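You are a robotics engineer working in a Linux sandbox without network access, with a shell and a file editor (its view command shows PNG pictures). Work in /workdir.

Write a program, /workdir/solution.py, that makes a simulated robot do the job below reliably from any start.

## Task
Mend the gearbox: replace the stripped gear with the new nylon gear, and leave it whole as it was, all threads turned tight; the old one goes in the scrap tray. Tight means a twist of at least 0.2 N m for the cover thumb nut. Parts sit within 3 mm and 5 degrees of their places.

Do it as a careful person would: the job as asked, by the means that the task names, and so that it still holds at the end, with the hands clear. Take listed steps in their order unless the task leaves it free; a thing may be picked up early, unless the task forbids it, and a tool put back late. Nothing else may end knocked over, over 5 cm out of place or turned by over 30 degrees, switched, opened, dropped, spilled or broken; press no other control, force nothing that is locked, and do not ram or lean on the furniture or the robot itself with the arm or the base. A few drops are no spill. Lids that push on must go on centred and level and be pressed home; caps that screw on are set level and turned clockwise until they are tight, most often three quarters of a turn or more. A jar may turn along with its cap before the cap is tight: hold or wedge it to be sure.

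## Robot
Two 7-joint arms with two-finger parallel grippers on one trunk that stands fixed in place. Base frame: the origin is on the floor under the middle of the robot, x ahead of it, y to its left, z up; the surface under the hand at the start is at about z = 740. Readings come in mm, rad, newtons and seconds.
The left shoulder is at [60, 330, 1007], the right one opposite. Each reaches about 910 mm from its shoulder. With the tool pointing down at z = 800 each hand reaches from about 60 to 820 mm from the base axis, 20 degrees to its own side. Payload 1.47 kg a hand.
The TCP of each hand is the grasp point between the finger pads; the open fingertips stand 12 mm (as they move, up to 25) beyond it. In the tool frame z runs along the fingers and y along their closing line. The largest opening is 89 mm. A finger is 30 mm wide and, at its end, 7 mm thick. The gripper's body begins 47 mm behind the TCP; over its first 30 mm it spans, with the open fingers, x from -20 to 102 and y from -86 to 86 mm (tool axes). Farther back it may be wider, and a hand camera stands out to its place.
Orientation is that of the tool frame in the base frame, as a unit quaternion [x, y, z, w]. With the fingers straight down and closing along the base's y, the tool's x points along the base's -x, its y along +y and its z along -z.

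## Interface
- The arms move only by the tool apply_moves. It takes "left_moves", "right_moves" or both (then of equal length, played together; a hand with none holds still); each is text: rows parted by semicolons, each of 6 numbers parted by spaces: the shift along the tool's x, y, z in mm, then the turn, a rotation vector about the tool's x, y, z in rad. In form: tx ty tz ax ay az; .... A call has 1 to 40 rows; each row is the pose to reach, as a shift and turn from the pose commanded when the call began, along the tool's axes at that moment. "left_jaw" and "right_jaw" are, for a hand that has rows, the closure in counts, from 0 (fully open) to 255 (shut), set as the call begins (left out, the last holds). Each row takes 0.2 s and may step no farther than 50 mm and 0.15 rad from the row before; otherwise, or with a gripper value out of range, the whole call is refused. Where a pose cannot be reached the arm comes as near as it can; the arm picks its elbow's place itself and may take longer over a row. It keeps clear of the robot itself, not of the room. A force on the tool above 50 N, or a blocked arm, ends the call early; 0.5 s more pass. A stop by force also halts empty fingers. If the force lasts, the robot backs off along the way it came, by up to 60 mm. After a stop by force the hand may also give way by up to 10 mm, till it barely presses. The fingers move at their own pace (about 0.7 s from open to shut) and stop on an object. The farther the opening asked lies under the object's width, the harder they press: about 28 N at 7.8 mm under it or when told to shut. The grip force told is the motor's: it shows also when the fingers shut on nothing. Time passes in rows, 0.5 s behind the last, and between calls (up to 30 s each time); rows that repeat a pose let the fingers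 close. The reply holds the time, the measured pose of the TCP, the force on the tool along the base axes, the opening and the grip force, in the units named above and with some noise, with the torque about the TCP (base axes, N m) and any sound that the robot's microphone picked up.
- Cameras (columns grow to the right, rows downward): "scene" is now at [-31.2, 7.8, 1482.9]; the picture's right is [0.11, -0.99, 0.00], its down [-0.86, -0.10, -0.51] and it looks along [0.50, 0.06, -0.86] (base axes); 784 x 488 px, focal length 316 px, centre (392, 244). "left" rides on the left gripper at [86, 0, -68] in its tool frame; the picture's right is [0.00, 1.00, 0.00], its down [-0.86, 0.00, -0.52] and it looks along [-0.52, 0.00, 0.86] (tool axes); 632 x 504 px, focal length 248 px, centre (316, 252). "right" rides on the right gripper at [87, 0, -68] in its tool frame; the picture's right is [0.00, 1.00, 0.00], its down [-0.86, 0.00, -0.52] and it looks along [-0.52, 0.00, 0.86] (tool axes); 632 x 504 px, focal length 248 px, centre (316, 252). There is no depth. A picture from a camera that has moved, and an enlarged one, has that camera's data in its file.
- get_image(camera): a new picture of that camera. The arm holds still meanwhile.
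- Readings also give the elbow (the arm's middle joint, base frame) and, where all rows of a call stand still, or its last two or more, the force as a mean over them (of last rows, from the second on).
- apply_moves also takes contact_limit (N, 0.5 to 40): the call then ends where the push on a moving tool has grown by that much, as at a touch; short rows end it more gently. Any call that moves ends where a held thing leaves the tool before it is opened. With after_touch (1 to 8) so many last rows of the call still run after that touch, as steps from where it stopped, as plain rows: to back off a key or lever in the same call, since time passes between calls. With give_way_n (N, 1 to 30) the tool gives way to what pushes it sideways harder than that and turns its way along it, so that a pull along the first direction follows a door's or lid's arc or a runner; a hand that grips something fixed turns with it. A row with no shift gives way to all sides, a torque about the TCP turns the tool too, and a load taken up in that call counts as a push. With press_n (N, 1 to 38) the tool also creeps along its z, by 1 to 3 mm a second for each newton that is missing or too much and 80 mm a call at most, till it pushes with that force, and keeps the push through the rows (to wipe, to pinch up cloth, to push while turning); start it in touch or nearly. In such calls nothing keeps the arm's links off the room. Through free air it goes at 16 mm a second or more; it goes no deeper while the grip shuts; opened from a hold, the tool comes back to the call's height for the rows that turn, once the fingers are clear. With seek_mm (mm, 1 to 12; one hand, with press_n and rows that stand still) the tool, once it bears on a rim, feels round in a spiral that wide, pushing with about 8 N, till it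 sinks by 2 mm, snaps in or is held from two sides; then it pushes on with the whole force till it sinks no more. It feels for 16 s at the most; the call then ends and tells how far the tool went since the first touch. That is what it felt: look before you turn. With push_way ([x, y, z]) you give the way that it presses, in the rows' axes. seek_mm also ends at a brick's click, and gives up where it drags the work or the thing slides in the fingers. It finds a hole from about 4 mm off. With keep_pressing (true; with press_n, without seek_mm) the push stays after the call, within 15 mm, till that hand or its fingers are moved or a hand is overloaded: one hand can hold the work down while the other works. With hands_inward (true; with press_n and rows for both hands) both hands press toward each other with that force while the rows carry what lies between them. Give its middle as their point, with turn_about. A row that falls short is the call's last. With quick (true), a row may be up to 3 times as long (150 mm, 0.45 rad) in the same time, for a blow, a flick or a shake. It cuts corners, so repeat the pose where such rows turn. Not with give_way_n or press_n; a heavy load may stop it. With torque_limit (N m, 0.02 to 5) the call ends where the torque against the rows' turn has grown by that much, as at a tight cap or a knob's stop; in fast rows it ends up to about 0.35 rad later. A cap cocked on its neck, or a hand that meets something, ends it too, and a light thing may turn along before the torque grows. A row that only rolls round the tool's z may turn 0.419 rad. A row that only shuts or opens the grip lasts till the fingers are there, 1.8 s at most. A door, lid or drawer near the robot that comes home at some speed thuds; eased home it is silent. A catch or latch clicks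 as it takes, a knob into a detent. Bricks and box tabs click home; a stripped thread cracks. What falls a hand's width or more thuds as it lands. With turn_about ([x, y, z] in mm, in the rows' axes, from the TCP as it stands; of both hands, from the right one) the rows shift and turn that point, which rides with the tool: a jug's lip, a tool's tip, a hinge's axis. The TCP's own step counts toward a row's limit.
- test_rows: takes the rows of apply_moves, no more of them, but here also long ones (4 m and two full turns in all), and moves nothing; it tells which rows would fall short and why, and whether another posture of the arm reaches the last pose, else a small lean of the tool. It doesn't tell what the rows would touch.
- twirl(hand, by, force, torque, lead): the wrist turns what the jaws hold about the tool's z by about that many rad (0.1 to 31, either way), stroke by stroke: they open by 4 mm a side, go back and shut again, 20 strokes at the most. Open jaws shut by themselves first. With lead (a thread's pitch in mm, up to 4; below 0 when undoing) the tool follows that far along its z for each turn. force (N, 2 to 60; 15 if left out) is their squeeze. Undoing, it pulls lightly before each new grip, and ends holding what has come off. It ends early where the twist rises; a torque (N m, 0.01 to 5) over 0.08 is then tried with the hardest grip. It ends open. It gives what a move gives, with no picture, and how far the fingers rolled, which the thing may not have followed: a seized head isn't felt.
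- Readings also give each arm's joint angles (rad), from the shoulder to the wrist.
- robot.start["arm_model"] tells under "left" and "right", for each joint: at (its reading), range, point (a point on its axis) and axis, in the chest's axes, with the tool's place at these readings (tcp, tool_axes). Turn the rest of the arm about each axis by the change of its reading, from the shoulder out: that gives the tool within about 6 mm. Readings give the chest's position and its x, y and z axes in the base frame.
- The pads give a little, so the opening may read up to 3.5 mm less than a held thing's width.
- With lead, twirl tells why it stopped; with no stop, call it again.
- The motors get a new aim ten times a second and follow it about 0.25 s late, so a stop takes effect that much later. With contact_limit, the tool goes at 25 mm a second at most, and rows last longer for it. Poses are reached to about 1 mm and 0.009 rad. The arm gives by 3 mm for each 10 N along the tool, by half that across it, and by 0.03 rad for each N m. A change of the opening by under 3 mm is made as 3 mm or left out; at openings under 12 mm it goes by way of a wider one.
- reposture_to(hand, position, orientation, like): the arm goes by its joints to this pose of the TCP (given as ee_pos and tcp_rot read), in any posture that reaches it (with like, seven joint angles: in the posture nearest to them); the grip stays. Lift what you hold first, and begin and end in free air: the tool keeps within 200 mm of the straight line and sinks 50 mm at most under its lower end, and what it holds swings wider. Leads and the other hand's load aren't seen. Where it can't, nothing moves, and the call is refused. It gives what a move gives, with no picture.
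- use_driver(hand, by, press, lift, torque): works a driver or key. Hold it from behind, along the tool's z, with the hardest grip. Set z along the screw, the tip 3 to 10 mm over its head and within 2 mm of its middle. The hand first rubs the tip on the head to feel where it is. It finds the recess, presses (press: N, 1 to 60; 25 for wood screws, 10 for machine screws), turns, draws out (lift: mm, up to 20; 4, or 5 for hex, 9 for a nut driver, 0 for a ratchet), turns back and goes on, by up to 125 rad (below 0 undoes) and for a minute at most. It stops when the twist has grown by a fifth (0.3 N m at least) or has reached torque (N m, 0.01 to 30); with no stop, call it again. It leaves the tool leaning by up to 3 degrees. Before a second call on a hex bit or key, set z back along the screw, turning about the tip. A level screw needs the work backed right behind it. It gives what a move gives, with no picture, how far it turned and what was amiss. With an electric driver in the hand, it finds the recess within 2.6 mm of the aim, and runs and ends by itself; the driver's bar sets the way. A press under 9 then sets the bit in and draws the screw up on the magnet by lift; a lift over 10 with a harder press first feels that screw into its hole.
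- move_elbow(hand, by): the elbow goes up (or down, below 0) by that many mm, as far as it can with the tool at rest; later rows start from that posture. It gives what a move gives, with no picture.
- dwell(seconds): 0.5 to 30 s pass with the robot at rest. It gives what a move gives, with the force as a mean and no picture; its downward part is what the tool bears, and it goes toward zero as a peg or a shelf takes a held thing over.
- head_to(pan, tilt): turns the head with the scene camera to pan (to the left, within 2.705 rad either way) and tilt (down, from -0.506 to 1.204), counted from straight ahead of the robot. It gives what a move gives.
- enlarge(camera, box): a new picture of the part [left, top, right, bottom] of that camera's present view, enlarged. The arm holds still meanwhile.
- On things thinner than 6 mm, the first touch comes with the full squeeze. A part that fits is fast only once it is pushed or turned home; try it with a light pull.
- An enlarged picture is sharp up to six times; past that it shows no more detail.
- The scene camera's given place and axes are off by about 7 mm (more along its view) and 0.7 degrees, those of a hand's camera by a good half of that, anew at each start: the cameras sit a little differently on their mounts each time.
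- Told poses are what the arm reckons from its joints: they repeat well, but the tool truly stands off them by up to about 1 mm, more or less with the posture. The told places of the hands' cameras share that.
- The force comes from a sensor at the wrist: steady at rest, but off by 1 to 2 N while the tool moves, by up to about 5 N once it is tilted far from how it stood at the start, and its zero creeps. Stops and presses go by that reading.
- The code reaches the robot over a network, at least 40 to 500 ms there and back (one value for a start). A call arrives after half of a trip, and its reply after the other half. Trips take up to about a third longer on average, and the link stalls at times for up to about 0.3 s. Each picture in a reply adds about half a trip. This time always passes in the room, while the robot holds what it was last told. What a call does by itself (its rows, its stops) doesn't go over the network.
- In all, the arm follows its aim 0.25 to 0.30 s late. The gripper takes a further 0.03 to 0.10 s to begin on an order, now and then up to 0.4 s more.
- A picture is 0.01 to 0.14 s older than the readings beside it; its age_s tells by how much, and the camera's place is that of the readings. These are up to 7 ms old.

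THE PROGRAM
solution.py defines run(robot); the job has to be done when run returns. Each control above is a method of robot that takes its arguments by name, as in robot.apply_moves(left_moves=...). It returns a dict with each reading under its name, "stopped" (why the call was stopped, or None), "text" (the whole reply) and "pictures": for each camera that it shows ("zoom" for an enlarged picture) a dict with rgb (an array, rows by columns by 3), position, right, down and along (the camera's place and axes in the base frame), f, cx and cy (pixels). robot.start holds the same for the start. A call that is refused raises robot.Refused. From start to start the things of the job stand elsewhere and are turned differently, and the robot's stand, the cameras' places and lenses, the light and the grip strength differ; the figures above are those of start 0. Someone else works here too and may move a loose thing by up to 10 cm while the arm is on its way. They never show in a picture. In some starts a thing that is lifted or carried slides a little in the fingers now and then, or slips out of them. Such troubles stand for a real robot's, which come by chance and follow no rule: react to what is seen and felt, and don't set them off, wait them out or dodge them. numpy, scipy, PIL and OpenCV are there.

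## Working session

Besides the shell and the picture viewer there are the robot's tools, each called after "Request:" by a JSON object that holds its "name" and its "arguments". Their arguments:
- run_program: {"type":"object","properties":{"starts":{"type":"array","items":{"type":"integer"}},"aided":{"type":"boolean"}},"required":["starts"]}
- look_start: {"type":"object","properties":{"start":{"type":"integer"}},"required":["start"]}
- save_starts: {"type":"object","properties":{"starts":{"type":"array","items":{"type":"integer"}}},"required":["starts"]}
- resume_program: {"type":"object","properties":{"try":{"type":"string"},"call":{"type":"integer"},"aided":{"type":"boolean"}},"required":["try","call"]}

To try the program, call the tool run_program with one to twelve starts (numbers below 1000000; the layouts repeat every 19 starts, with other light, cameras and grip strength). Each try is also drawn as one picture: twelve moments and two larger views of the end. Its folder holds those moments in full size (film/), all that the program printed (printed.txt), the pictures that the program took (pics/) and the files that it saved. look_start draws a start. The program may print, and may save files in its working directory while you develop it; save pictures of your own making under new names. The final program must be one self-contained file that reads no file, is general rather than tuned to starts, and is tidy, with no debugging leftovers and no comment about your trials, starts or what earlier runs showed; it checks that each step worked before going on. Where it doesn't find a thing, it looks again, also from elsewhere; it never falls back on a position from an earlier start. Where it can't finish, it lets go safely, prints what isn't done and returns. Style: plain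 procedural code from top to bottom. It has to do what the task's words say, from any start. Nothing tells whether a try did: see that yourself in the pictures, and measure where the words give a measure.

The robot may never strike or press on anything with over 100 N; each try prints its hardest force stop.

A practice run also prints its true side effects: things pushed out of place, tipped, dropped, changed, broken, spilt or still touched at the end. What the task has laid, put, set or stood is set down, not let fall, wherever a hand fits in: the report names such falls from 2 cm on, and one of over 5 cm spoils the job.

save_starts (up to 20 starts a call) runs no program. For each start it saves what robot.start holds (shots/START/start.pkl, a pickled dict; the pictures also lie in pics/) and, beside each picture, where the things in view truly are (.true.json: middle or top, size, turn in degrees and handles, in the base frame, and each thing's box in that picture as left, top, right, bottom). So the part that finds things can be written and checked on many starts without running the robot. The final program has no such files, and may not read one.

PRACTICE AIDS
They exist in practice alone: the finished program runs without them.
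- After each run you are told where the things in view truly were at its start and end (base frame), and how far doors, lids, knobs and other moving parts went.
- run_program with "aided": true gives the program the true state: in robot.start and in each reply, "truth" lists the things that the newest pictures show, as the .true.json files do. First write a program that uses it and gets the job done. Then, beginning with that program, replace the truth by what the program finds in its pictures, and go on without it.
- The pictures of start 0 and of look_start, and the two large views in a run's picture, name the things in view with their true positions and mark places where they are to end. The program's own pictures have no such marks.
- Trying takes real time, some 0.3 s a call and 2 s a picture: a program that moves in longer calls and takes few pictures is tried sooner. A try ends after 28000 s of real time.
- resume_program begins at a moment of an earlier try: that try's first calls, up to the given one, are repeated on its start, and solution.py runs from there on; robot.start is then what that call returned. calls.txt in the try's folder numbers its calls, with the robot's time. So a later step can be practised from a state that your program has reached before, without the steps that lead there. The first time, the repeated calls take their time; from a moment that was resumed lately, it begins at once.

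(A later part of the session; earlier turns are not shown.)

Request:
{"name": "run_program", "arguments": {"starts": [13], "aided": true}}

```text
start 13: the program ran to its end; ended at 23 s after 23 calls; force stops 0; side effects: none; picture: runs/017_start13/film.png
truly, at the start (base frame, mm): new nylon gear middle [379.0, -175.0, 763.0], turned 142.0 degrees; gear cover middle [465.0, -10.0, 806.0], turned -90.0 degrees; cover thumb nut middle [465.0, 48.0, 807.0], turned -90.0 degrees; cover thumb nut middle [465.0, -68.0, 807.0], turned -90.0 degrees; mend scrap top [505.0, 210.0, 753.0], turned -90.0 degrees; scrap tray middle [505.0, 210.0, 763.0], turned -90.0 degrees; motor gear case middle [491.0, -10.0, 781.0], turned -90.0 degrees; repair kit board middle [465.0, -10.0, 744.0], turned -90.0 degrees; gearbox leaflet middle [737.0, -91.0, 873.0], turned -91.0 degrees
truly, at the end (base frame, mm): new nylon gear middle [379.0, -175.0, 763.0], turned 142.0 degrees; gear cover middle [465.0, -10.0, 806.0], turned -90.0 degrees; cover thumb nut middle [465.0, 48.0, 807.0], turned -90.0 degrees; cover thumb nut middle [465.0, -68.0, 807.0], turned -90.0 degrees; mend scrap top [505.0, 210.0, 753.0], turned -90.0 degrees; motor gear case middle [491.0, -10.0, 781.0], turned -90.0 degrees; repair kit board middle [465.0, -10.0, 744.0], turned -90.0 degrees; gearbox leaflet middle [737.0, -91.0, 873.0], turned -91.0 degrees; scrap tray middle [505.0, 210.0, 763.0], turned -90.0 degrees
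0 [464.39 -66.05 464.98  51.35] [378.8  -8.5 953.7] 0.116
1 [464.28 -66.   464.84  51.39] [378.8  -8.5 953.7] 0.107
2 [464.3  -66.01 464.84  51.41] [378.8  -8.5 953.7] 0.098
0 [464.99 -71.83 465.45  46.45] [551.6  -9.  948.7] 0.109
1 [464.79 -71.71 465.33  46.45] [551.6  -8.9 948.8] 0.107
2 [464.84 -71.68 465.34  46.46] [551.6  -8.8 948.8] 0.121
0 [465.73 -71.82 466.08  45.45] [491.8 -10.  988.5] 0.103
1 [466.07 -71.55 466.47  45.74] [491.9  -9.5 988.3] 0.101
2 [466.11 -71.44 466.39  45.95] [492.   -9.4 988.4] 0.122
0 [467.67 -68.03 468.05  49.18] [466.   77.6 989.1] 0.119
1 [467.87 -68.02 468.13  49.21] [466.   77.5 988.9] 0.11
2 [467.83 -68.01 468.13  49.26] [466.   77.5 988.9] 0.098
0 [463.89 -65.84 464.47  51.75] [443.7  -9.1 948.5] 0.103
1 [463.93 -65.83 464.42  51.93] [443.6  -9.  948.6] 0.118
2 [463.95 -66.   464.31  51.73] [443.6  -9.1 948.7] 0.109
```

```bash
cd /workdir && ls -la . dev && wc -l dev/main.py && sed -n 1,420p dev/main.py
```

```text
.:
total 80
drwxr-xr-x  7 agent agent  4096 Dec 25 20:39 .
drwxr-xr-x 22 root  root   4096 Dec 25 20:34 ..
drwxr-xr-x  2 agent agent  4096 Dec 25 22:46 dev
drwxr-xr-x  2 agent agent  4096 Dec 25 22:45 pics
drwxr-xr-x 44 agent agent  4096 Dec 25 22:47 runs
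drwxr-xr-x 21 agent agent  4096 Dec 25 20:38 shots
-rw-r--r--  1 agent agent 51896 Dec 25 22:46 solution.py
drwxr-xr-x  3 agent agent  4096 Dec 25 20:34 start0

dev:
total 268
drwxr-xr-x 2 agent agent  4096 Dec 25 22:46 .
drwxr-xr-x 7 agent agent  4096 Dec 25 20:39 ..
-rw-r--r-- 1 agent agent  3191 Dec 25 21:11 base.py
-rw-r--r-- 1 agent agent  2669 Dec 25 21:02 cal0.py
-rw-r--r-- 1 agent agent  1910 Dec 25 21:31 dv.py
-rw-r--r-- 1 agent agent   880 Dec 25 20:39 e1.py
-rw-r--r-- 1 agent agent   886 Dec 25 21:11 e10.py
-rw-r--r-- 1 agent agent   802 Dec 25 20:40 e2.py
-rw-r--r-- 1 agent agent  1771 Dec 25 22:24 e20.py
-rw-r--r-- 1 agent agent   760 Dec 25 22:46 e21.py
-rw-r--r-- 1 agent agent   494 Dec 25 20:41 e3.py
-rw-r--r-- 1 agent agent  2119 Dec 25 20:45 e4.py
-rw-r--r-- 1 agent agent  1579 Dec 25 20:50 e5.py
-rw-r--r-- 1 agent agent  1754 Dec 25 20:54 e6.py
-rw-r--r-- 1 agent agent  1013 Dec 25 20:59 e7.py
-rw-r--r-- 1 agent agent   634 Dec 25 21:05 e8.py
-rw-r--r-- 1 agent agent   833 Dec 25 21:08 e9.py
-rw-r--r-- 1 agent agent   923 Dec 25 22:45 elb.py
-rw-r--r-- 1 agent agent  1331 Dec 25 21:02 geo.py
-rw-r--r-- 1 agent agent   766 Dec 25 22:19 lg.py
-rw-r--r-- 1 agent agent 51136 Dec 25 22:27 main.py
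-rw-r--r-- 1 agent agent 46322 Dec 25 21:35 main_v1.py
-rw-r--r-- 1 agent agent 48037 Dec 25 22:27 main_v2.py
-rw-r--r-- 1 agent agent  3089 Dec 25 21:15 meas.py
-rw-r--r-- 1 agent agent   824 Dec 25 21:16 meas2.py
-rw-r--r-- 1 agent agent   678 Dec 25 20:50 mont.py
-rw-r--r-- 1 agent agent   431 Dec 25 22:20 t1.py
-rw-r--r-- 1 agent agent  1304 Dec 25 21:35 t2.py
-rw-r--r-- 1 agent agent  1507 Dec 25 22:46 t3.py
-rw-r--r-- 1 agent agent   921 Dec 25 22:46 t4.py
-rw-r--r-- 1 agent agent   736 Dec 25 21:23 t_start.py
-rw-r--r-- 1 agent agent   806 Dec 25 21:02 vm.py
-rw-r--r-- 1 agent agent  3671 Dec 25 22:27 wrap.py
1195 dev/main.py
"""Mend the gearbox: nuts and cover off, stripped gear to the scrap tray, new gear in, cover and nuts on.

Lengths are in mm and angles in rad. A pose is (position, axes) in the base frame; a part's pose
is that of the middle of its underside, with z along its axis.
"""
import re

import cv2
import numpy as np
from scipy import ndimage
from scipy.optimize import least_squares
from scipy.spatial.transform import Rotation

# ---------------------------------------------------------------- the robot

SIDE = {"left": 1, "right": -1}
SHOULDER = {"left": np.array([60.0, 330.0]), "right": np.array([60.0, -330.0])}
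REACH = 700.0                           # level distance from the shoulder, tool pointing down
TIP = 25.0                              # nearly shut fingertips beyond the TCP
DOWN = np.diag([-1.0, 1.0, -1.0])       # tool axes: fingers down, camera toward the robot
UP = np.array([0.0, 0.0, 1.0])
SHUT = 255

# ---------------------------------------------------------------- the kit

TABLE_Z, BOARD_Z, TRAY_Z, CASE_Z, STUD_Z = 740.0, 749.0, 777.0, 795.0, 813.0
CLEAR_Z = 826.0                         # what passes at this height clears the whole gearbox
LOOSE_Z = 786.0                         # and at this height, any part that lies on the board
LOOK_Z = 865.0                          # TCP height for close looks
HIGH_Z = 1040.0                         # TCP height that clears the leaflet
STUD_Y = 58.0
PITCH = 1.0
THREAD_RISE = 6.0                       # a nut meets its thread this far above its tight place
TIGHTEN, TIGHT_ENOUGH = 0.3, 0.22       # N m
TRIES = 8

# Outlines are hulls of circles (x, y, radius); the case's origin is the gear shaft.
CASE_OUTLINE = [(0.8, 0, 46.4), (51.7, 0, 45.6), (-11.5, 61.3, 12.2), (-11.5, -61.3, 12.2),
                (15.4, 58.4, 15.1), (15.4, -58.4, 15.1)]
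COVER_OUTLINE = [(0, 0, 34.85), (0, STUD_Y, 11.7), (0, -STUD_Y, 11.7)]
TRAY_HALF = 55.0


def outline(circles, z, sign=0, spacing=2.0):
    """Edge points round a hull of circles, as rows of x, y, z, outward normal (2) and sign.

    The sign is 1 where the outside is brighter, -1 where it is darker, 0 where it may be either.
    """
    circles = np.array(circles, float)
    angle = np.linspace(0, 2 * np.pi, 721)
    way = np.c_[np.cos(angle), np.sin(angle)]
    outer = circles[(way @ circles[:, :2].T + circles[:, 2]).argmax(1)]
    path = outer[:, :2] + way * outer[:, 2:]
    length = np.r_[0, np.cumsum(np.linalg.norm(np.diff(path, axis=0), axis=1))]
    at = np.linspace(0, length[-1], max(24, int(length[-1] / spacing)), endpoint=False)
    x, y, angle = (np.interp(at, length, values) for values in (path[:, 0], path[:, 1], angle))
    return np.c_[x, y, np.full(len(x), z), np.cos(angle), np.sin(angle), np.full(len(x), sign)]


def drum(radius, low, high):
    """Points on both rims of a cylinder, those of the upper rim last."""
    return np.vstack([outline([(0, 0, radius)], z, spacing=1.0)[:, :3] for z in (low + 0.2, high - 0.2)])


CASE = {"edges": np.vstack([outline(CASE_OUTLINE, 0, 1), outline([(66.1, 0, 20.4)], 0, 1),
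                            outline([(66.1, 0, 22.5)], 0, -1)]), "face": 0.0}
HUB_EDGES = np.vstack([outline([(0, 0, 6.3)], 28, 1, 1.0), outline([(0, 0, 11.95)], 28)])

# grip: height of the fingertips on the part; width: what they close on; seat: place on the case.
NUT = {"colour": "red", "body": drum(12.73, 4, 14), "edges": outline([(0, 0, 3.4)], 14, 1),
       "radius": 13.0, "height": 14.0, "area": 550.0, "grip": 2.5, "width": 25.3, "opening": 40.0}
GEAR = {"body": drum(27.1, 0, 16), "edges": HUB_EDGES, "radius": 27.0, "height": 28.0, "area": 2200.0,
        "grip": 19.0, "width": 24.0, "opening": 38.0, "seat": (0, 0, -18.0)}
PARTS = {
    "left nut": dict(NUT, seat=(0, STUD_Y, 5.0)),
    "right nut": dict(NUT, seat=(0, -STUD_Y, 5.0)),
    "stripped gear": dict(GEAR, colour="tan", body=drum(26.2, 0, 16)),
    "new gear": dict(GEAR, colour="blue"),
    "cover": {"edges": np.vstack([outline(COVER_OUTLINE, 4.8), outline([(0, STUD_Y, 3.7)], 5),
                                  outline([(0, -STUD_Y, 3.7)], 5), outline([(0, 0, 18)], 23),
                                  outline([(0, 0, 10.95)], 23)]),
              "face": 4.8, "radius": 70.0, "height": 23.0, "grip": 8.0, "width": 40.0,
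              "opening": 56.0, "seat": (0, 0, 0.0)},
}
NUTS = ("right nut", "left nut")

job = {}                                # all that the program has learnt so far


class Setback(Exception):
    """A step went wrong in a way that looking again and retrying may mend."""


class Stuck(Exception):
    """The job cannot go on."""


# ---------------------------------------------------------------- geometry

def turn(vector):
    return Rotation.from_rotvec(vector).as_matrix()


def turn_vector(axes):
    return Rotation.from_matrix(axes).as_rotvec()


def yawed(angle):
    return turn(UP * angle)


def heading(axes):
    return np.arctan2(-axes[0, 1], axes[1, 1])


def tilt(axes):
    return np.arccos(np.clip(axes[2, 2], -1, 1))


def leaning(axis):
    """The least turn that takes the vertical to this axis."""
    hinge = np.cross(UP, axis)
    if np.linalg.norm(hinge) < 1e-6:
        return np.eye(3) if axis[2] > 0 else DOWN
    return turn(hinge / np.linalg.norm(hinge) * np.arccos(np.clip(axis[2], -1, 1)))


def wrapped(angle, period=2 * np.pi):
    return (angle + period / 2) % period - period / 2


def placed(pose, points):
    return np.asarray(points, float) @ pose[1].T + pose[0]


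def at_height(point, z):
    return np.array([point[0], point[1], z], float)


def apart(a, b):
    return np.linalg.norm(np.asarray(a)[:2] - np.asarray(b)[:2])


def outside(circles, pose, points):
    """How far each point lies outside an outline that stands at this pose."""
    circles = np.array(circles, float)
    angle = np.linspace(0, 2 * np.pi, 48, endpoint=False)
    way = np.c_[np.cos(angle), np.sin(angle)]
    local = (np.atleast_2d(points)[:, :2] - pose[0][:2]) @ yawed(heading(pose[1]))[:2, :2]
    return (local @ way.T - (way @ circles[:, :2].T + circles[:, 2]).max(1)).max(1)


def seat_of(name):
    return placed(job["case"], PARTS[name]["seat"]), job["case"][1]


def footprint(name):
    return COVER_OUTLINE if name == "cover" else [(0, 0, PARTS[name]["radius"])]


# ---------------------------------------------------------------- moving the arms

def tool_pose(hand):
    reading = job["reading"]
    return (np.array(reading[hand + "_ee_pos"], float),
            Rotation.from_quat(reading[hand + "_tcp_rot"]).as_matrix())


def opening(hand):
    return job["reading"][hand + "_width"]


def jaw_for(width):
    return int(np.clip(round((89.0 - width) / 0.35), 0, SHUT))


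def take_reading(hand, reply):
    """Keep a reply after which the hand's commanded pose is known only from its measured one."""
    job["reading"] = reply
    job["aim"][hand] = tool_pose(hand)
    job["doubt"][hand] = np.ones(2)
    return reply


def follow_aim(hand, reply, goal, distance):
    """Rows count from the commanded pose, which is never told: filter it out of the readings."""
    job["reading"] = reply
    position, axes = tool_pose(hand)
    doubt = job["doubt"][hand] + [job["doubt"][hand][1] * (distance / 100) ** 2 + 0.03, 0.02]
    gain = doubt / (doubt + 1)
    job["doubt"][hand] = gain
    job["aim"][hand] = (goal[0] + gain[0] * (position - goal[0]),
                        goal[1] @ turn(gain[1] * turn_vector(goal[1].T @ axes)))


def rows_text(hand, rows):
    return {hand + "_moves": "; ".join(" ".join("%.4f" % value for value in row) for row in rows)}


def send_rows(hand, rows, jaw=None, **options):
    if jaw is not None:
        options[hand + "_jaw"] = jaw
    return job["robot"].apply_moves(**rows_text(hand, rows), **options)


def check_held(hand):
    name = job["held"]
    if name and hand == job["hand"] and opening(hand) < job["held width"] - 6:
        job["held"] = None
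        position, axes = tool_pose(hand)
        job["lies"][name] = (at_height(position, BOARD_Z), yawed(heading(axes @ job["hold"][1])))
        raise Setback("the %s slipped out of the fingers" % name)


def bearing(hand, position):
    x, y = position[:2] - SHOULDER[hand]
    return np.arctan2(y, x)


def easy_heading(hand, position):
    """The heading nearest to straight ahead that keeps the wrist off its limit."""
    side = SIDE[hand]
    return side * max(0.0, side * bearing(hand, position) + 0.3)


def wrist_swing(hand, position, axes):
    """The turn about the vertical to this pose, the way round that the wrist allows."""
    start, start_axes = job["aim"][hand]
    side = SIDE[hand]
    swing = wrapped(heading(axes) - heading(start_axes))
    if abs(swing) < 0.2 and apart(start, position) < 60:
        return swing
    joint = job["reading"][hand + "_joint angles"][6] + np.pi
    wrist = joint + wrapped(side * (heading(start_axes) - bearing(hand, start)) - joint)
    wrist += side * (swing - bearing(hand, position) + bearing(hand, start))
    if wrist > 2 * np.pi - 0.4:
        return swing - side * 2 * np.pi
    return swing + side * 2 * np.pi if wrist < -0.6 else swing


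def move(hand, position, axes, step=40.0, jaw=None, feel=None):
    """Go straight to a pose. With feel (N), stop at a touch; tell whether there was one."""
    options = {"contact_limit": feel} if feel else {}
    for _ in range(8):
        start, start_axes = job["aim"][hand]
        shift = position - start
        swing = wrist_swing(hand, position, axes)
        lean = turn_vector(start_axes.T @ yawed(-swing) @ axes)
        angle = abs(swing) + np.linalg.norm(lean)
        count = int(max(np.linalg.norm(shift) / step, angle / 0.135)) + 1
        sent = min(count, 40, int(count * 2.8 / max(angle, 0.1)))
        path = [(start + shift * t, yawed(swing * t) @ start_axes @ turn(lean * t))
                for t in np.arange(1, sent + 1) / count]
        rows = [np.r_[(p - start) @ start_axes, turn_vector(start_axes.T @ a)] for p, a in path]
        reply = send_rows(hand, rows, jaw, **options)
        follow_aim(hand, reply, path[-1], np.linalg.norm(path[-1][0] - start))
        reached, reached_axes = tool_pose(hand)
        astray = (np.linalg.norm(reached - path[-1][0]) > 2.5
                  or np.linalg.norm(turn_vector(reached_axes.T @ path[-1][1])) > 0.03)
        if reply["stopped"] or astray:
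            take_reading(hand, reply)
        check_held(hand)
        if reply["stopped"] and feel:
            return True
        if reply["stopped"]:
            raise Setback("the %s arm was %s" % (hand, reply["stopped"]))
        if sent == count and not astray:
            return False
    raise Setback("the %s arm cannot reach %s" % (hand, np.round(position)))


def in_reach(hand, position, axes):
    start, start_axes = job["aim"][hand]
    row = np.r_[(position - start) @ start_axes, turn_vector(start_axes.T @ axes)]
    return "fall short" not in job["robot"].test_rows(**rows_text(hand, [row]))["text"]


def set_jaw(hand, jaw):
    reply = send_rows(hand, np.zeros((4, 6)), jaw)
    follow_aim(hand, reply, job["aim"][hand], 0.0)


def press(hand, force, **options):
    take_reading(hand, send_rows(hand, np.zeros((5, 6)), press_n=force, **options))
    check_held(hand)


def clear_height(hand):
    """The lowest TCP height at which the hand and its load pass over everything on the board."""
    load = job["held"] if hand == job["hand"] else None
    return CLEAR_Z + (max(TIP, job["hold"][0][2]) if load else TIP)


def rise(hand, z=None, step=20.0):
    position, axes = job["aim"][hand]
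    z = z or clear_height(hand)
    if position[2] < z - 2:
        move(hand, at_height(position, z), axes, step)


def tuck_elbow(hand):
    """Raise an elbow that has swung out, so that it stays clear of the room."""
    if SIDE[hand] * (job["reading"][hand + "_elbow"][1] - SHOULDER[hand][1]) > 120:
        follow_aim(hand, job["robot"].move_elbow(hand=hand, by=150), job["aim"][hand], 0.0)


def travel(hand, position, axes, jaw=None):
    """Go to a pose by a way that passes over the things on the board."""
    step = 25.0 if job["held"] else 40.0
    rise(hand)
    level = max(position[2], clear_height(hand))
    start = job["aim"][hand][0]
    if start[2] > level + 60 and apart(start, position) > 60:
        move(hand, at_height(position, level + 60), axes, step, jaw)
    move(hand, at_height(position, level), axes, step, jaw)
    tuck_elbow(hand)
    if position[2] < level - 0.5:
        move(hand, position, axes, 15.0)


def park(hand):
    """Out of the way: high up beside the gearbox, with the elbow in."""
    middle = job["board"][0][1] if "board" in job else SIDE[hand] * -50.0
    position = np.array([340.0, middle + SIDE[hand] * 380, HIGH_Z])
    if np.linalg.norm(job["aim"][hand][0] - position) > 10:
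        travel(hand, position, yawed(easy_heading(hand, position)) @ DOWN)


def stretch(hand, *points):
    """How far a hand must reach for these points; crossing over toward the parked hand counts too."""
    middle = job["board"][0][1] if "board" in job else points[0][1]
    return max(max(apart(SHOULDER[hand], point), 480 + SIDE[hand] * (middle - point[1])) for point in points)


def use_hand(hand):
    job["hand"] = hand
    park("left" if hand == "right" else "right")
    return hand


def hand_for(*points):
    """Get ready to work at these points with the hand that reaches them best."""
    hand = job["hand"]
    if stretch(hand, *points) > min(REACH - 20, min(stretch(other, *points) for other in SIDE) + 30):
        hand = min(SIDE, key=lambda other: stretch(other, *points))
    return use_hand(hand)


# ---------------------------------------------------------------- pictures

def view_of(picture, mount=np.zeros(6)):
    """A picture with its camera's pose, corrected by the mount's error (shift and turn)."""
    told = np.array([picture["right"], picture["down"], picture["along"]], float).T
    eye = np.array(picture["position"], float)
    return {"rgb": picture["rgb"], "f": picture["f"], "centre": np.array([picture["cx"], picture["cy"]]),
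            "eye": eye + told @ mount[:3], "axes": told @ turn(mount[3:])}


def project(view, points):
    local = (np.asarray(points, float) - view["eye"]) @ view["axes"]
    return local[..., :2] / np.maximum(local[..., 2:], 1.0) * view["f"] + view["centre"]


def pixel_size(view, points):
    return (np.asarray(points, float) - view["eye"]) @ view["axes"][:, 2] / view["f"]


def cast(view, pixels, z):
    """Where the rays of these pixels meet the level z."""
    flat = (np.asarray(pixels, float) - view["centre"]) / view["f"]
    rays = np.concatenate([flat, np.ones_like(flat[..., :1])], -1) @ view["axes"].T
    return view["eye"] + rays * (z - view["eye"][2]) / np.minimum(rays[..., 2:], -1e-3)


def sample(image, pixels):
    pixels = (pixels - 0.5).astype(np.float32)
    return cv2.remap(image, pixels[..., 0], pixels[..., 1], cv2.INTER_LINEAR, borderMode=cv2.BORDER_REPLICATE)


def in_picture(view, pixels, margin=2):
    return np.all((pixels > margin) & (pixels < np.array(view["rgb"].shape[1::-1]) - margin), axis=-1)


def wide_view(camera):
    picture = job["robot"].get_image(camera=camera)["pictures"][camera]
    return view_of(picture, job["mount"][camera])


def close_picture(hand, centre, radius):
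    """An enlarged hand-camera picture of a level disc."""
    position, axes = tool_pose(hand)
    lens = job["lens"][hand]
    whole = view_of(dict(lens, position=position + axes @ lens["position"],
                         **{key: axes @ lens[key] for key in ("right", "down", "along")}), job["mount"][hand])
    pixels = project(whole, outline([(0, 0, radius)], 0, spacing=20.0)[:, :3] + centre)
    size = np.array(lens["rgb"].shape[1::-1])
    low = np.clip(pixels.min(0), 0, size - 40)
    high = np.clip(pixels.max(0), low + 40, size)
    box = [int(value) for value in (*low, *high)]
    return job["robot"].enlarge(camera=hand, box=box)["pictures"]["zoom"]


def close_view(hand, centre, radius):
    return view_of(close_picture(hand, centre, radius), job["mount"][hand])


def look_from(hand, target, yaw=0.0, beyond=0.0, z=LOOK_Z, jaw=None):
    """Bring the tool over a target, or so far beyond it that the camera looks straight down."""
    axes = yawed(yaw) @ DOWN
    out = (target - beyond * axes[:, 0])[:2] - SHOULDER[hand]
    place = SHOULDER[hand] + out * min(1.0, REACH / np.linalg.norm(out))
    travel(hand, at_height(place, max(z, clear_height(hand))), axes, jaw)


# ---------------------------------------------------------------- finding things in pictures

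def colour_mask(view, colour):
    red, green, blue = np.moveaxis(cv2.GaussianBlur(view["rgb"].astype(np.float32), (0, 0), 0.7), -1, 0)
    if colour == "red":
        return red - np.maximum(green, blue) > 0.48 * (red + 10)
```

```bash
cd /workdir && sed -n 420,820p dev/main.py
```

```text
        return red - np.maximum(green, blue) > 0.48 * (red + 10)
    if colour == "blue":
        return (blue - red > 0.33 * (blue + 14)) & (blue > 1.1 * green)
    tan = (red - blue > 0.27 * (red + 14)) & (green > 0.72 * red) & (green < 0.99 * red) & (red > 60)
    return ndimage.binary_opening(tan)


def blobs(view, colour, z):
    """Patches of a colour, each with its hull (pixels), its place at level z and its cross-section."""
    mask = colour_mask(view, colour).astype(np.uint8)
    found = []
    for contour in cv2.findContours(mask, cv2.RETR_EXTERNAL, cv2.CHAIN_APPROX_NONE)[0]:
        if len(contour) < 10:
            continue
        corners = contour.reshape(-1, 1, 2) + np.array([(0.5, 0), (0, 0.5), (1, 0.5), (0.5, 1)])
        hull = cv2.convexHull(corners.reshape(-1, 2).astype(np.float32))[:, 0]
        moments = cv2.moments(hull)
        place = cast(view, np.array([moments["m10"], moments["m01"]]) / moments["m00"], z)
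        depth = pixel_size(view, place) * view["f"]
        area = moments["m00"] * pixel_size(view, place) ** 2 * depth / np.linalg.norm(place - view["eye"])
        found.append({"hull": hull, "place": place, "area": area, "whole": in_picture(view, hull).all()})
    return found


def part_blobs(view, shape, near, least=0.45):
    """Patches that have a part's colour and size, the nearest to a point first."""
    found = [blob for blob in blobs(view, shape["colour"], near[2])
             if least < blob["area"] / shape["area"] < 2.2]
    return sorted(found, key=lambda blob: apart(blob["place"], near))


def colour_share(view, colour, pose, radii, z):
    """How much of a level ring round a pose has this colour."""
    ring = np.vstack([outline([(0, 0, radius)], z)[:, :3] for radius in radii])
    mask = colour_mask(view, colour).astype(np.float32)
    return sample(mask, project(view, placed(pose, ring))[None]).mean()


def match_outline(view, shape, z, near, span, yaws):
    """The level pose within span of a point at which a shape's outline fits the picture best."""
    edges = shape["edges"][np.abs(shape["edges"][:, 2] - shape["face"]) < 1]
    cell = 1.5
    margin = int(np.linalg.norm(edges[:, :2], axis=1).max() / cell) + 2
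    half = margin + int(span / cell)
    x, y = np.mgrid[-half:half + 1, -half:half + 1] * cell
    level = z + shape["face"]
    pixels = project(view, np.dstack([x + near[0], y + near[1], np.full(x.shape, level)]))
    blur = max(0.5, 0.6 * cell / abs(pixel_size(view, at_height(near, level))))
    image = sample(cv2.GaussianBlur(view["rgb"].astype(np.float32), (0, 0), min(blur, 6)), pixels)
    slope = np.gradient(image, axis=0) + 1j * np.gradient(image, axis=1)
    slope *= in_picture(view, pixels)[..., None]
    signed = edges[:, 5].any()
    field, full = (slope.sum(-1), 12.0) if signed else ((slope ** 2).sum(-1), 25.0)
    field = field / (np.abs(field) + full)
    field = np.dstack([field.real, field.imag]).astype(np.float32)
    best = (-np.inf, None)
    for yaw in yaws:
        points = (edges[:, 0] + 1j * edges[:, 1]) * np.exp(1j * yaw) / cell
        normals = (edges[:, 3] + 1j * edges[:, 4]) * np.exp(1j * yaw)
        normals = normals * edges[:, 5] if signed else normals ** 2
        pattern = np.zeros((2 * margin + 1, 2 * margin + 1, 2), np.float32)
        cells = np.round([points.real, points.imag]).astype(int) + margin
        np.add.at(pattern, tuple(cells), np.c_[normals.real, normals.imag])
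        scores = cv2.matchTemplate(field, pattern, cv2.TM_CCORR) / len(edges)
        if scores.max() > best[0]:
            shift = (np.array(np.unravel_index(scores.argmax(), scores.shape)) - (half - margin)) * cell
            best = (scores.max(), (at_height(near[:2] + shift, z), yawed(yaw)))
    return best[1], best[0]


def find_edges(view, edges, pose, span):
    """Seek each model edge across its line in the picture: points, pixels, normals, mm per pixel."""
    points = placed(pose, edges[:, :3])
    pixels = project(view, points)
    outward = project(view, points + 0.2 * edges[:, 3:5] @ pose[1][:, :2].T) - pixels
    along = project(view, points + 0.2 * np.c_[-edges[:, 4], edges[:, 3]] @ pose[1][:, :2].T) - pixels
    along /= np.linalg.norm(along, axis=1, keepdims=True) + 1e-9
    normal = np.c_[along[:, 1], -along[:, 0]]
    normal *= np.sign((normal * outward).sum(1))[:, None]
    size = pixel_size(view, points)
    steps = np.arange(-span - 0.6, span + 0.61, 0.1)
    line = pixels[:, None] + normal[:, None] * (steps / size[:, None])[..., None]
    image = view["rgb"].astype(np.float32)
    profile = sum(sample(image, line + (along * side / size[:, None])[:, None]) for side in (-0.5, 0, 0.5)) / 3
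    slope = ndimage.gaussian_filter1d(profile, 2.0, axis=1, order=1) * 10
    strength = np.where(edges[:, 5:] == 0, np.linalg.norm(slope, axis=2), edges[:, 5:] * slope.sum(2) / 1.73)
    peaks = (strength >= np.roll(strength, 1, 1)) & (strength >= np.roll(strength, -1, 1)) & (np.abs(steps) <= span)
    best = (np.sqrt(np.maximum(strength, 0)) * peaks * np.exp(-0.5 * (steps / span) ** 2)).argmax(1)
    rows = np.arange(len(edges))
    good = peaks[rows, best] & (strength[rows, best] > 12) & in_picture(view, pixels)
    return edges[good, :3], line[rows, best][good], normal[good], size[good]


def fit(shape, views, pose, spread, frame=np.eye(3), spans=(2.5, 1.5, 0.8)):
    """Fit a shape's edges and coloured silhouette to pictures; give the pose and the share that agrees.

    spread tells how far the pose may be off: shifts along the frame's axes and turns about them.
    """
    spread = np.array(spread, float)
    pivot = np.array([0, 0, shape.get("grip", 0.0)])
    angle = np.linspace(0, 2 * np.pi, 48, endpoint=False)
    ways = np.c_[np.cos(angle), np.sin(angle)]
    silhouettes = []
    for view in views if "body" in shape else []:
        found = part_blobs(view, shape, placed(pose, shape["body"].mean(0)), least=0.25)
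        if not found:
            return pose, 0.0
        silhouettes.append((view, (found[0]["hull"] @ ways.T).max(0)))

    def pose_at(values):
        change = np.zeros(6)
        change[spread > 0] = values * spread[spread > 0]
        axes = turn(frame @ change[3:]) @ pose[1]
        return placed(pose, pivot) + frame @ change[:3] - axes @ pivot, axes

    def misses(values, seen):
        trial = pose_at(values)
        parts = []
        for view, extent in silhouettes:
            # The lower rim's colour fades in the shade, so the patch may end anywhere between the rims.
            lower, upper = (project(view, placed(trial, shape["body"])) @ ways.T).reshape(2, -1, len(ways)).max(1)
            parts.append((np.clip(extent, upper, np.maximum(lower, upper)) - extent) * pixel_size(view, trial[0]))
        parts += [((project(view, placed(trial, points)) - pixels) * normal).sum(1) * size
                  for view, (points, pixels, normal, size) in seen]
        return np.concatenate(parts)

    values = np.zeros((spread > 0).sum())
    rounds = [(0, 2.0), (0, 0.5)] * bool(silhouettes) + [(span, span / 4) for span in spans]
    for span, scale in rounds:
        seen = [(view, find_edges(view, shape["edges"], pose_at(values), span)) for view in views if span]
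        values = least_squares(lambda v: np.r_[misses(v, seen), 0.3 * v], values,
                               loss="cauchy", f_scale=scale, max_nfev=30).x
    total = len(views) * len(shape["edges"]) + len(silhouettes) * len(ways)
    return pose_at(values), (np.abs(misses(values, seen)) < 0.4).sum() / total


# ---------------------------------------------------------------- finding the gearbox and the tray

def overviews():
    """Ever more pictures of the bench: from the head, then from each hand in several places."""
    for hand in SIDE:
        park(hand)
    yield wide_view("scene")
    middle = job["board"][0] if "board" in job else np.array([490.0, 0.0, 0.0])
    for x, y, z in ((-40, 0, 980), (-40, -200, 930), (-40, 200, 930), (40, -130, 900), (40, 130, 900),
                    (-130, 0, 900)):
        target = middle + [x, y, 0]
        hand = hand_for(target)
        look_from(hand, target, easy_heading(hand, target), z=z if "board" in job else HIGH_Z, jaw=0)
        yield wide_view(hand)


def nut_pairs(view):
    """Where two red patches lie as the thumb nuts do: the likeliest first, as (middle, heading)."""
    level = STUD_Z - 4
    places = [blob["place"] for blob in part_blobs(view, NUT, at_height(view["eye"], level), least=0.3)]
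    pairs = [(a, b) for a in places for b in places
             if a[1] < b[1] and abs(apart(a, b) - 2 * STUD_Y) < 12 and 250 < a[0] < 750 and abs(a[1]) < 400]
    pairs.sort(key=lambda pair: abs(apart(*pair) - 2 * STUD_Y) + 0.05 * pair[0][0])
    return [(at_height((a + b) / 2, CASE_Z), np.arctan2(a[0] - b[0], b[1] - a[1])) for a, b in pairs]


def stud_tip(view, near):
    """The pixel of the bright stud tip inside the nut next to a point, or None."""
    found = [blob for blob in part_blobs(view, NUT, near) if blob["whole"] and apart(blob["place"], near) < 22]
    if not found:
        return None
    inside = np.zeros(view["rgb"].shape[:2], np.uint8)
    cv2.fillConvexPoly(inside, found[0]["hull"].astype(np.int32), 1)
    size = pixel_size(view, near)
    inside = ndimage.distance_transform_edt(inside) * size > 3
    green = cv2.GaussianBlur(view["rgb"][..., 1].astype(np.float32), (0, 0), 0.6)
    patches, count = ndimage.label(inside & ~colour_mask(view, "red"))
    if not count:
        return None
    hole = patches == 1 + np.argmax(ndimage.sum(green, patches, range(1, count + 1)))
    hole = ndimage.binary_dilation(hole, iterations=2)
    dark, bright = np.percentile(green[hole], (10, 90))
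    weight = np.clip(2 * (green - dark) / (bright - dark + 1) - 0.5, 0, 1) * hole
    if not 4 < weight.sum() * size ** 2 < 30:
        return None
    return np.array(ndimage.center_of_mass(weight))[::-1] + 0.5


def calibrate(hand):
    """Find the error of a hand camera's mount by sighting the two stud tips from several sides."""
    studs = np.array([(0, -STUD_Y, STUD_Z - CASE_Z), (0, STUD_Y, STUD_Z - CASE_Z)])
    centre, yaw = job["case"][0], heading(job["case"][1])
    sights = []
    for swing, beyond, z in ((0, 0, 885), (np.pi, 0, 880), (np.pi, 60, 920), (np.pi / 2, 0, 920), (0, 65, 880)):
        look_from(hand, centre, SIDE[hand] * swing, beyond, z, jaw=40)
        picture = close_picture(hand, at_height(centre, STUD_Z), 88)
        for stud in studs:
            pixel = stud_tip(view_of(picture, job["mount"][hand]), placed(job["case"], stud))
            if pixel is not None:
                sights.append((picture, stud, pixel))
    if len(sights) < 7:
        raise Setback("the stud tips were not seen well enough")

    def misses(values):
        case = (centre + np.r_[values[6:8], 0], yawed(yaw + values[8]))
        views = [view_of(picture, values[:6]) for picture, _, _ in sights]
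        return np.concatenate([(project(view, placed(case, stud)) - pixel) * pixel_size(view, case[0])
                               for view, (_, stud, pixel) in zip(views, sights)])

    values = np.zeros(9)
    for scale in (5.0, 0.3):
        values = least_squares(lambda v: np.r_[misses(v), v[:3] / 40, v[3:6] / 0.05], values, loss="cauchy",
                               f_scale=scale, x_scale=[1, 1, 1, .01, .01, .01, 1, 1, .01]).x
    if np.percentile(np.abs(misses(values)), 85) > 0.7:
        raise Setback("the views of the %s camera disagree" % hand)
    job["mount"][hand] = values[:6]
    job["case"] = (centre + np.r_[values[6:8], 0], yawed(yaw + values[8]))


def locate_case(hand):
    """Measure the case's pose from straight above; give the picture that it was measured in."""
    for attempt in range(4):
        centre, axes = job["case"]
        look_from(hand, centre, beyond=76, z=880, jaw=None if job["held"] else 60)
        view = close_view(hand, placed(job["case"], (22, 0, 0)), 90)
        yaws = heading(axes) + np.radians(np.arange(-12, 13, 3))
        pose, _ = match_outline(view, CASE, CASE_Z, centre, 20, yaws)
        pose, share = fit(CASE, [view], pose, (5, 5, 0, 0, 0, 0.1))
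        if share > (0.35 if job["held"] else 0.5):
            job["case"] = pose
            return view
        look_from(hand, centre, z=930 + 30 * attempt)
        job["case"], _ = match_outline(wide_view(hand), CASE, CASE_Z, centre, 130, np.radians(np.arange(0, 360, 4)))
    raise Stuck("the gearbox is not to be found")


def find_gearbox():
    def views():
        yield view_of(job["robot"].start["pictures"]["scene"])
        yield from overviews()

    for view in views():
        for centre, yaw in nut_pairs(view)[:2]:
            try:
                hand = hand_for(centre)
                look_from(hand, centre, z=HIGH_Z, jaw=40)
                above = close_view(hand, centre, 170)
                for centre, yaw in nut_pairs(above)[:1]:
                    job["case"], score = match_outline(above, CASE, CASE_Z, centre, 15, (yaw, yaw + np.pi))
                    if score < 0.25:
                        raise Setback("that is not the gearbox")
                    job["board"] = (at_height(centre, BOARD_Z), np.eye(3))
                    for hand in sorted(SIDE, key=lambda other: other != hand):
                        calibrate(use_hand(hand))
                    return
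            except Setback as trouble:
                print("Looking again:", trouble)
    raise Stuck("the gearbox is not to be found")


def tray_in(view):
    """The pose of the red scrap tray in a picture, or None."""
    for blob in blobs(view, "red", TRAY_Z):
        centre, size, degrees = cv2.minAreaRect(cast(view, blob["hull"], TRAY_Z)[:, :2].astype(np.float32))
        if blob["whole"] and 90 < min(size) and max(size) < 150 and apart(centre, job["board"][0]) < 400:
            return at_height(centre, BOARD_Z), yawed(np.radians(degrees))
    return None


def find_tray():
    for view in overviews():
        job["tray"] = tray_in(view)
        if job["tray"]:
            return view
    raise Stuck("the scrap tray is not to be found")


# ---------------------------------------------------------------- finding loose parts

def candidates(name, view):
    """Rough poses of what may be this part in a picture, the nearest to where it last lay first."""
    shape = PARTS[name]
    near = job["lies"].get(name, job["board"])[0]
    if name == "cover":
        old = heading(job["lies"][name][1])
        pose, score = match_outline(view, shape, BOARD_Z, near, 220, old + np.radians(np.arange(-90, 90, 4)))
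        return [pose] if score > 0.25 else []
    others = [job["lies"].get(other, seat_of(other))[0] for other in NUTS if other != name and name in NUTS]
    places = [blob["place"] for blob in part_blobs(view, shape, at_height(near, BOARD_Z + 12))]
    return [(at_height(place, BOARD_Z), np.eye(3)) for place in places
            if np.all(np.abs(place - job["board"][0])[:2] < (230, 430)) and place[0] < job["board"][0][0] + 150
            and all(apart(place, other) > 20 for other in others)]


def measure(hand, name, guess):
    """The exact pose of a loose part near a guess, from two sides, or None if it is not there."""
    shape = PARTS[name]
    centre = placed(guess, (0, 0, shape["height"] / 2))
    views, rays = [], []
    for swing in (1.2, 0.0):
        yaw = easy_heading(hand, centre) + SIDE[hand] * swing
        look_from(hand, centre, yaw, beyond=15, jaw=jaw_for(66))
        view = close_view(hand, centre, shape["radius"] + 25)
        views.append(view)
        if name != "cover":
            found = [blob for blob in part_blobs(view, shape, centre) if blob["whole"]]
            if not found:
                return None
            centre = found[0]["place"]
            rays.append((centre - view["eye"]) / np.linalg.norm(centre - view["eye"]))
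    if name == "cover":
        yaws = heading(guess[1]) + np.radians(np.arange(-20, 21, 2.5))
        starts = [match_outline(views[1], shape, guess[0][2], guess[0], 25, yaws)[0], seat_of(name)]
        level, free = (5, 5, 3, 0, 0, 0.1), (5, 5, 3, 0.1, 0.1, 0.1)
    else:
        across = [np.eye(3) - np.outer(ray, ray) for ray in rays]
        centre = np.linalg.solve(sum(across), sum(a @ view["eye"] for a, view in zip(across, views)))
        turns = [np.eye(3), DOWN] + [leaning(yawed(a)[:, 0]) for a in np.arange(6) * np.pi / 3]
        starts = [(centre - axes @ shape["body"].mean(0), axes) for axes in turns]
        level, free = (10, 10, 10, 0, 0, 0), (10, 10, 10, 1, 1, 0)
    best = (None, 0.45)
    for start, spread in [(starts[0], level)] + [(start, free) for start in starts]:
        pose, share = fit(shape, views, start, spread, start[1])
        if share > best[1] and TABLE_Z - 5 < placed(pose, (0, 0, 7))[2] < CLEAR_Z + 10:
            best = (pose, share)
        if best[1] > 0.75:
            break
    return best[0]


def find_part(name, *errands):
    """Find a loose part, searching ever wider; give the hand that suits it and the errands' places."""
    def guesses():
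        if name in job["lies"]:
            yield job["lies"][name]
            yield from candidates(name, wide_view(job["hand"]))[:2]
        for view in overviews():
            yield from candidates(name, view)[:2]

    for guess in guesses():
        hand = hand_for(guess[0], *errands)
        if stretch(hand, guess[0]) < REACH:
            pose = measure(hand, name, guess)
            if pose:
                job["lies"][name] = pose
                return hand
    raise Stuck("the %s is not to be found" % name)


def on_seat(name):
    """Whether a part, as last measured, is on its shaft or studs."""
    pose = job["lies"].get(name)
    return pose is None or (apart(pose[0], seat_of(name)[0]) < 4 and abs(pose[0][2] - seat_of(name)[0][2]) < 13)


# ---------------------------------------------------------------- taking and setting down

def room_around(points, name):
    """The least distance from these points to the case, the tray or any loose part but this one."""
    tray = [(x * (TRAY_HALF - 8), y * (TRAY_HALF - 8), 8) for x in (-1, 1) for y in (-1, 1)]
    things = [(CASE_OUTLINE, job["case"]), (tray, job["tray"])]
    things += [(footprint(other), pose) for other, pose in job["lies"].items() if other != name]
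    return min(outside(circles, pose, points).min() for circles, pose in things)


def finger_points(position, yaw, name):
    """Where the open fingers and their knuckles stand, seen from above."""
    half = PARTS[name]["opening"] / 2
    points = [(x, side * (half + y), 0) for x in (-15, 0, 15) for y in (0, 15, 30) for side in (-1, 1)]
    return placed((position, yawed(yaw)), points)


def plan_grip(hand, name, pose):
    """The tool pose that grips a loose part, with room for the fingers and the wrist at ease."""
    easy = easy_heading(hand, pose[0])
    tipped = tilt(pose[1]) > 0.1
    if tipped:
        hinge = np.arctan2(pose[1][1, 2], pose[1][0, 2])
        yaws = [hinge, hinge + np.pi]
    elif name == "cover":
        yaws = heading(pose[1]) + np.arange(8) * np.pi / 4
    else:
        yaws = easy + np.arange(32) * np.pi / 16
    middle = placed(pose, (0, 0, PARTS[name]["grip"]))

    def merit(choice):
        yaw, offset = choice
        swing = wrapped(SIDE[hand] * (yaw - easy) + 0.3 - np.pi) + np.pi - 0.3
        askew = name == "cover" and abs(np.sin(yaw - heading(pose[1]))) > 0.1
        room = room_around(finger_points(middle + yawed(yaw)[:, 0] * offset, yaw, name), name)
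        return min(room, 5) - abs(swing) * (1 + 5 * (swing > 5.2)) / 2 - abs(offset) / 2 - 3 * askew

    yaw, offset = max([(yaw, offset) for yaw in yaws for offset in (0, -8, 8)], key=merit)
    look_from(hand, middle, yaw, z=clear_height(hand), jaw=jaw_for(PARTS[name]["opening"]))
    for share in (1.0, 0.5, 0.0):
        axes = turn(share * turn_vector(leaning(pose[1][:, 2]))) @ yawed(yaw) @ DOWN
        higher = 14 * np.tan((1 - share) * tilt(pose[1])) * (name not in NUTS)
        position = middle - offset * axes[:, 0] - (TIP + higher) * axes[:, 2]
        if not tipped or in_reach(hand, position, axes):
            break
    return position, axes


def seated_grip(name, pose):
    return placed(pose, (0, 0, PARTS[name]["grip"] + TIP)), yawed(heading(pose[1])) @ DOWN
```

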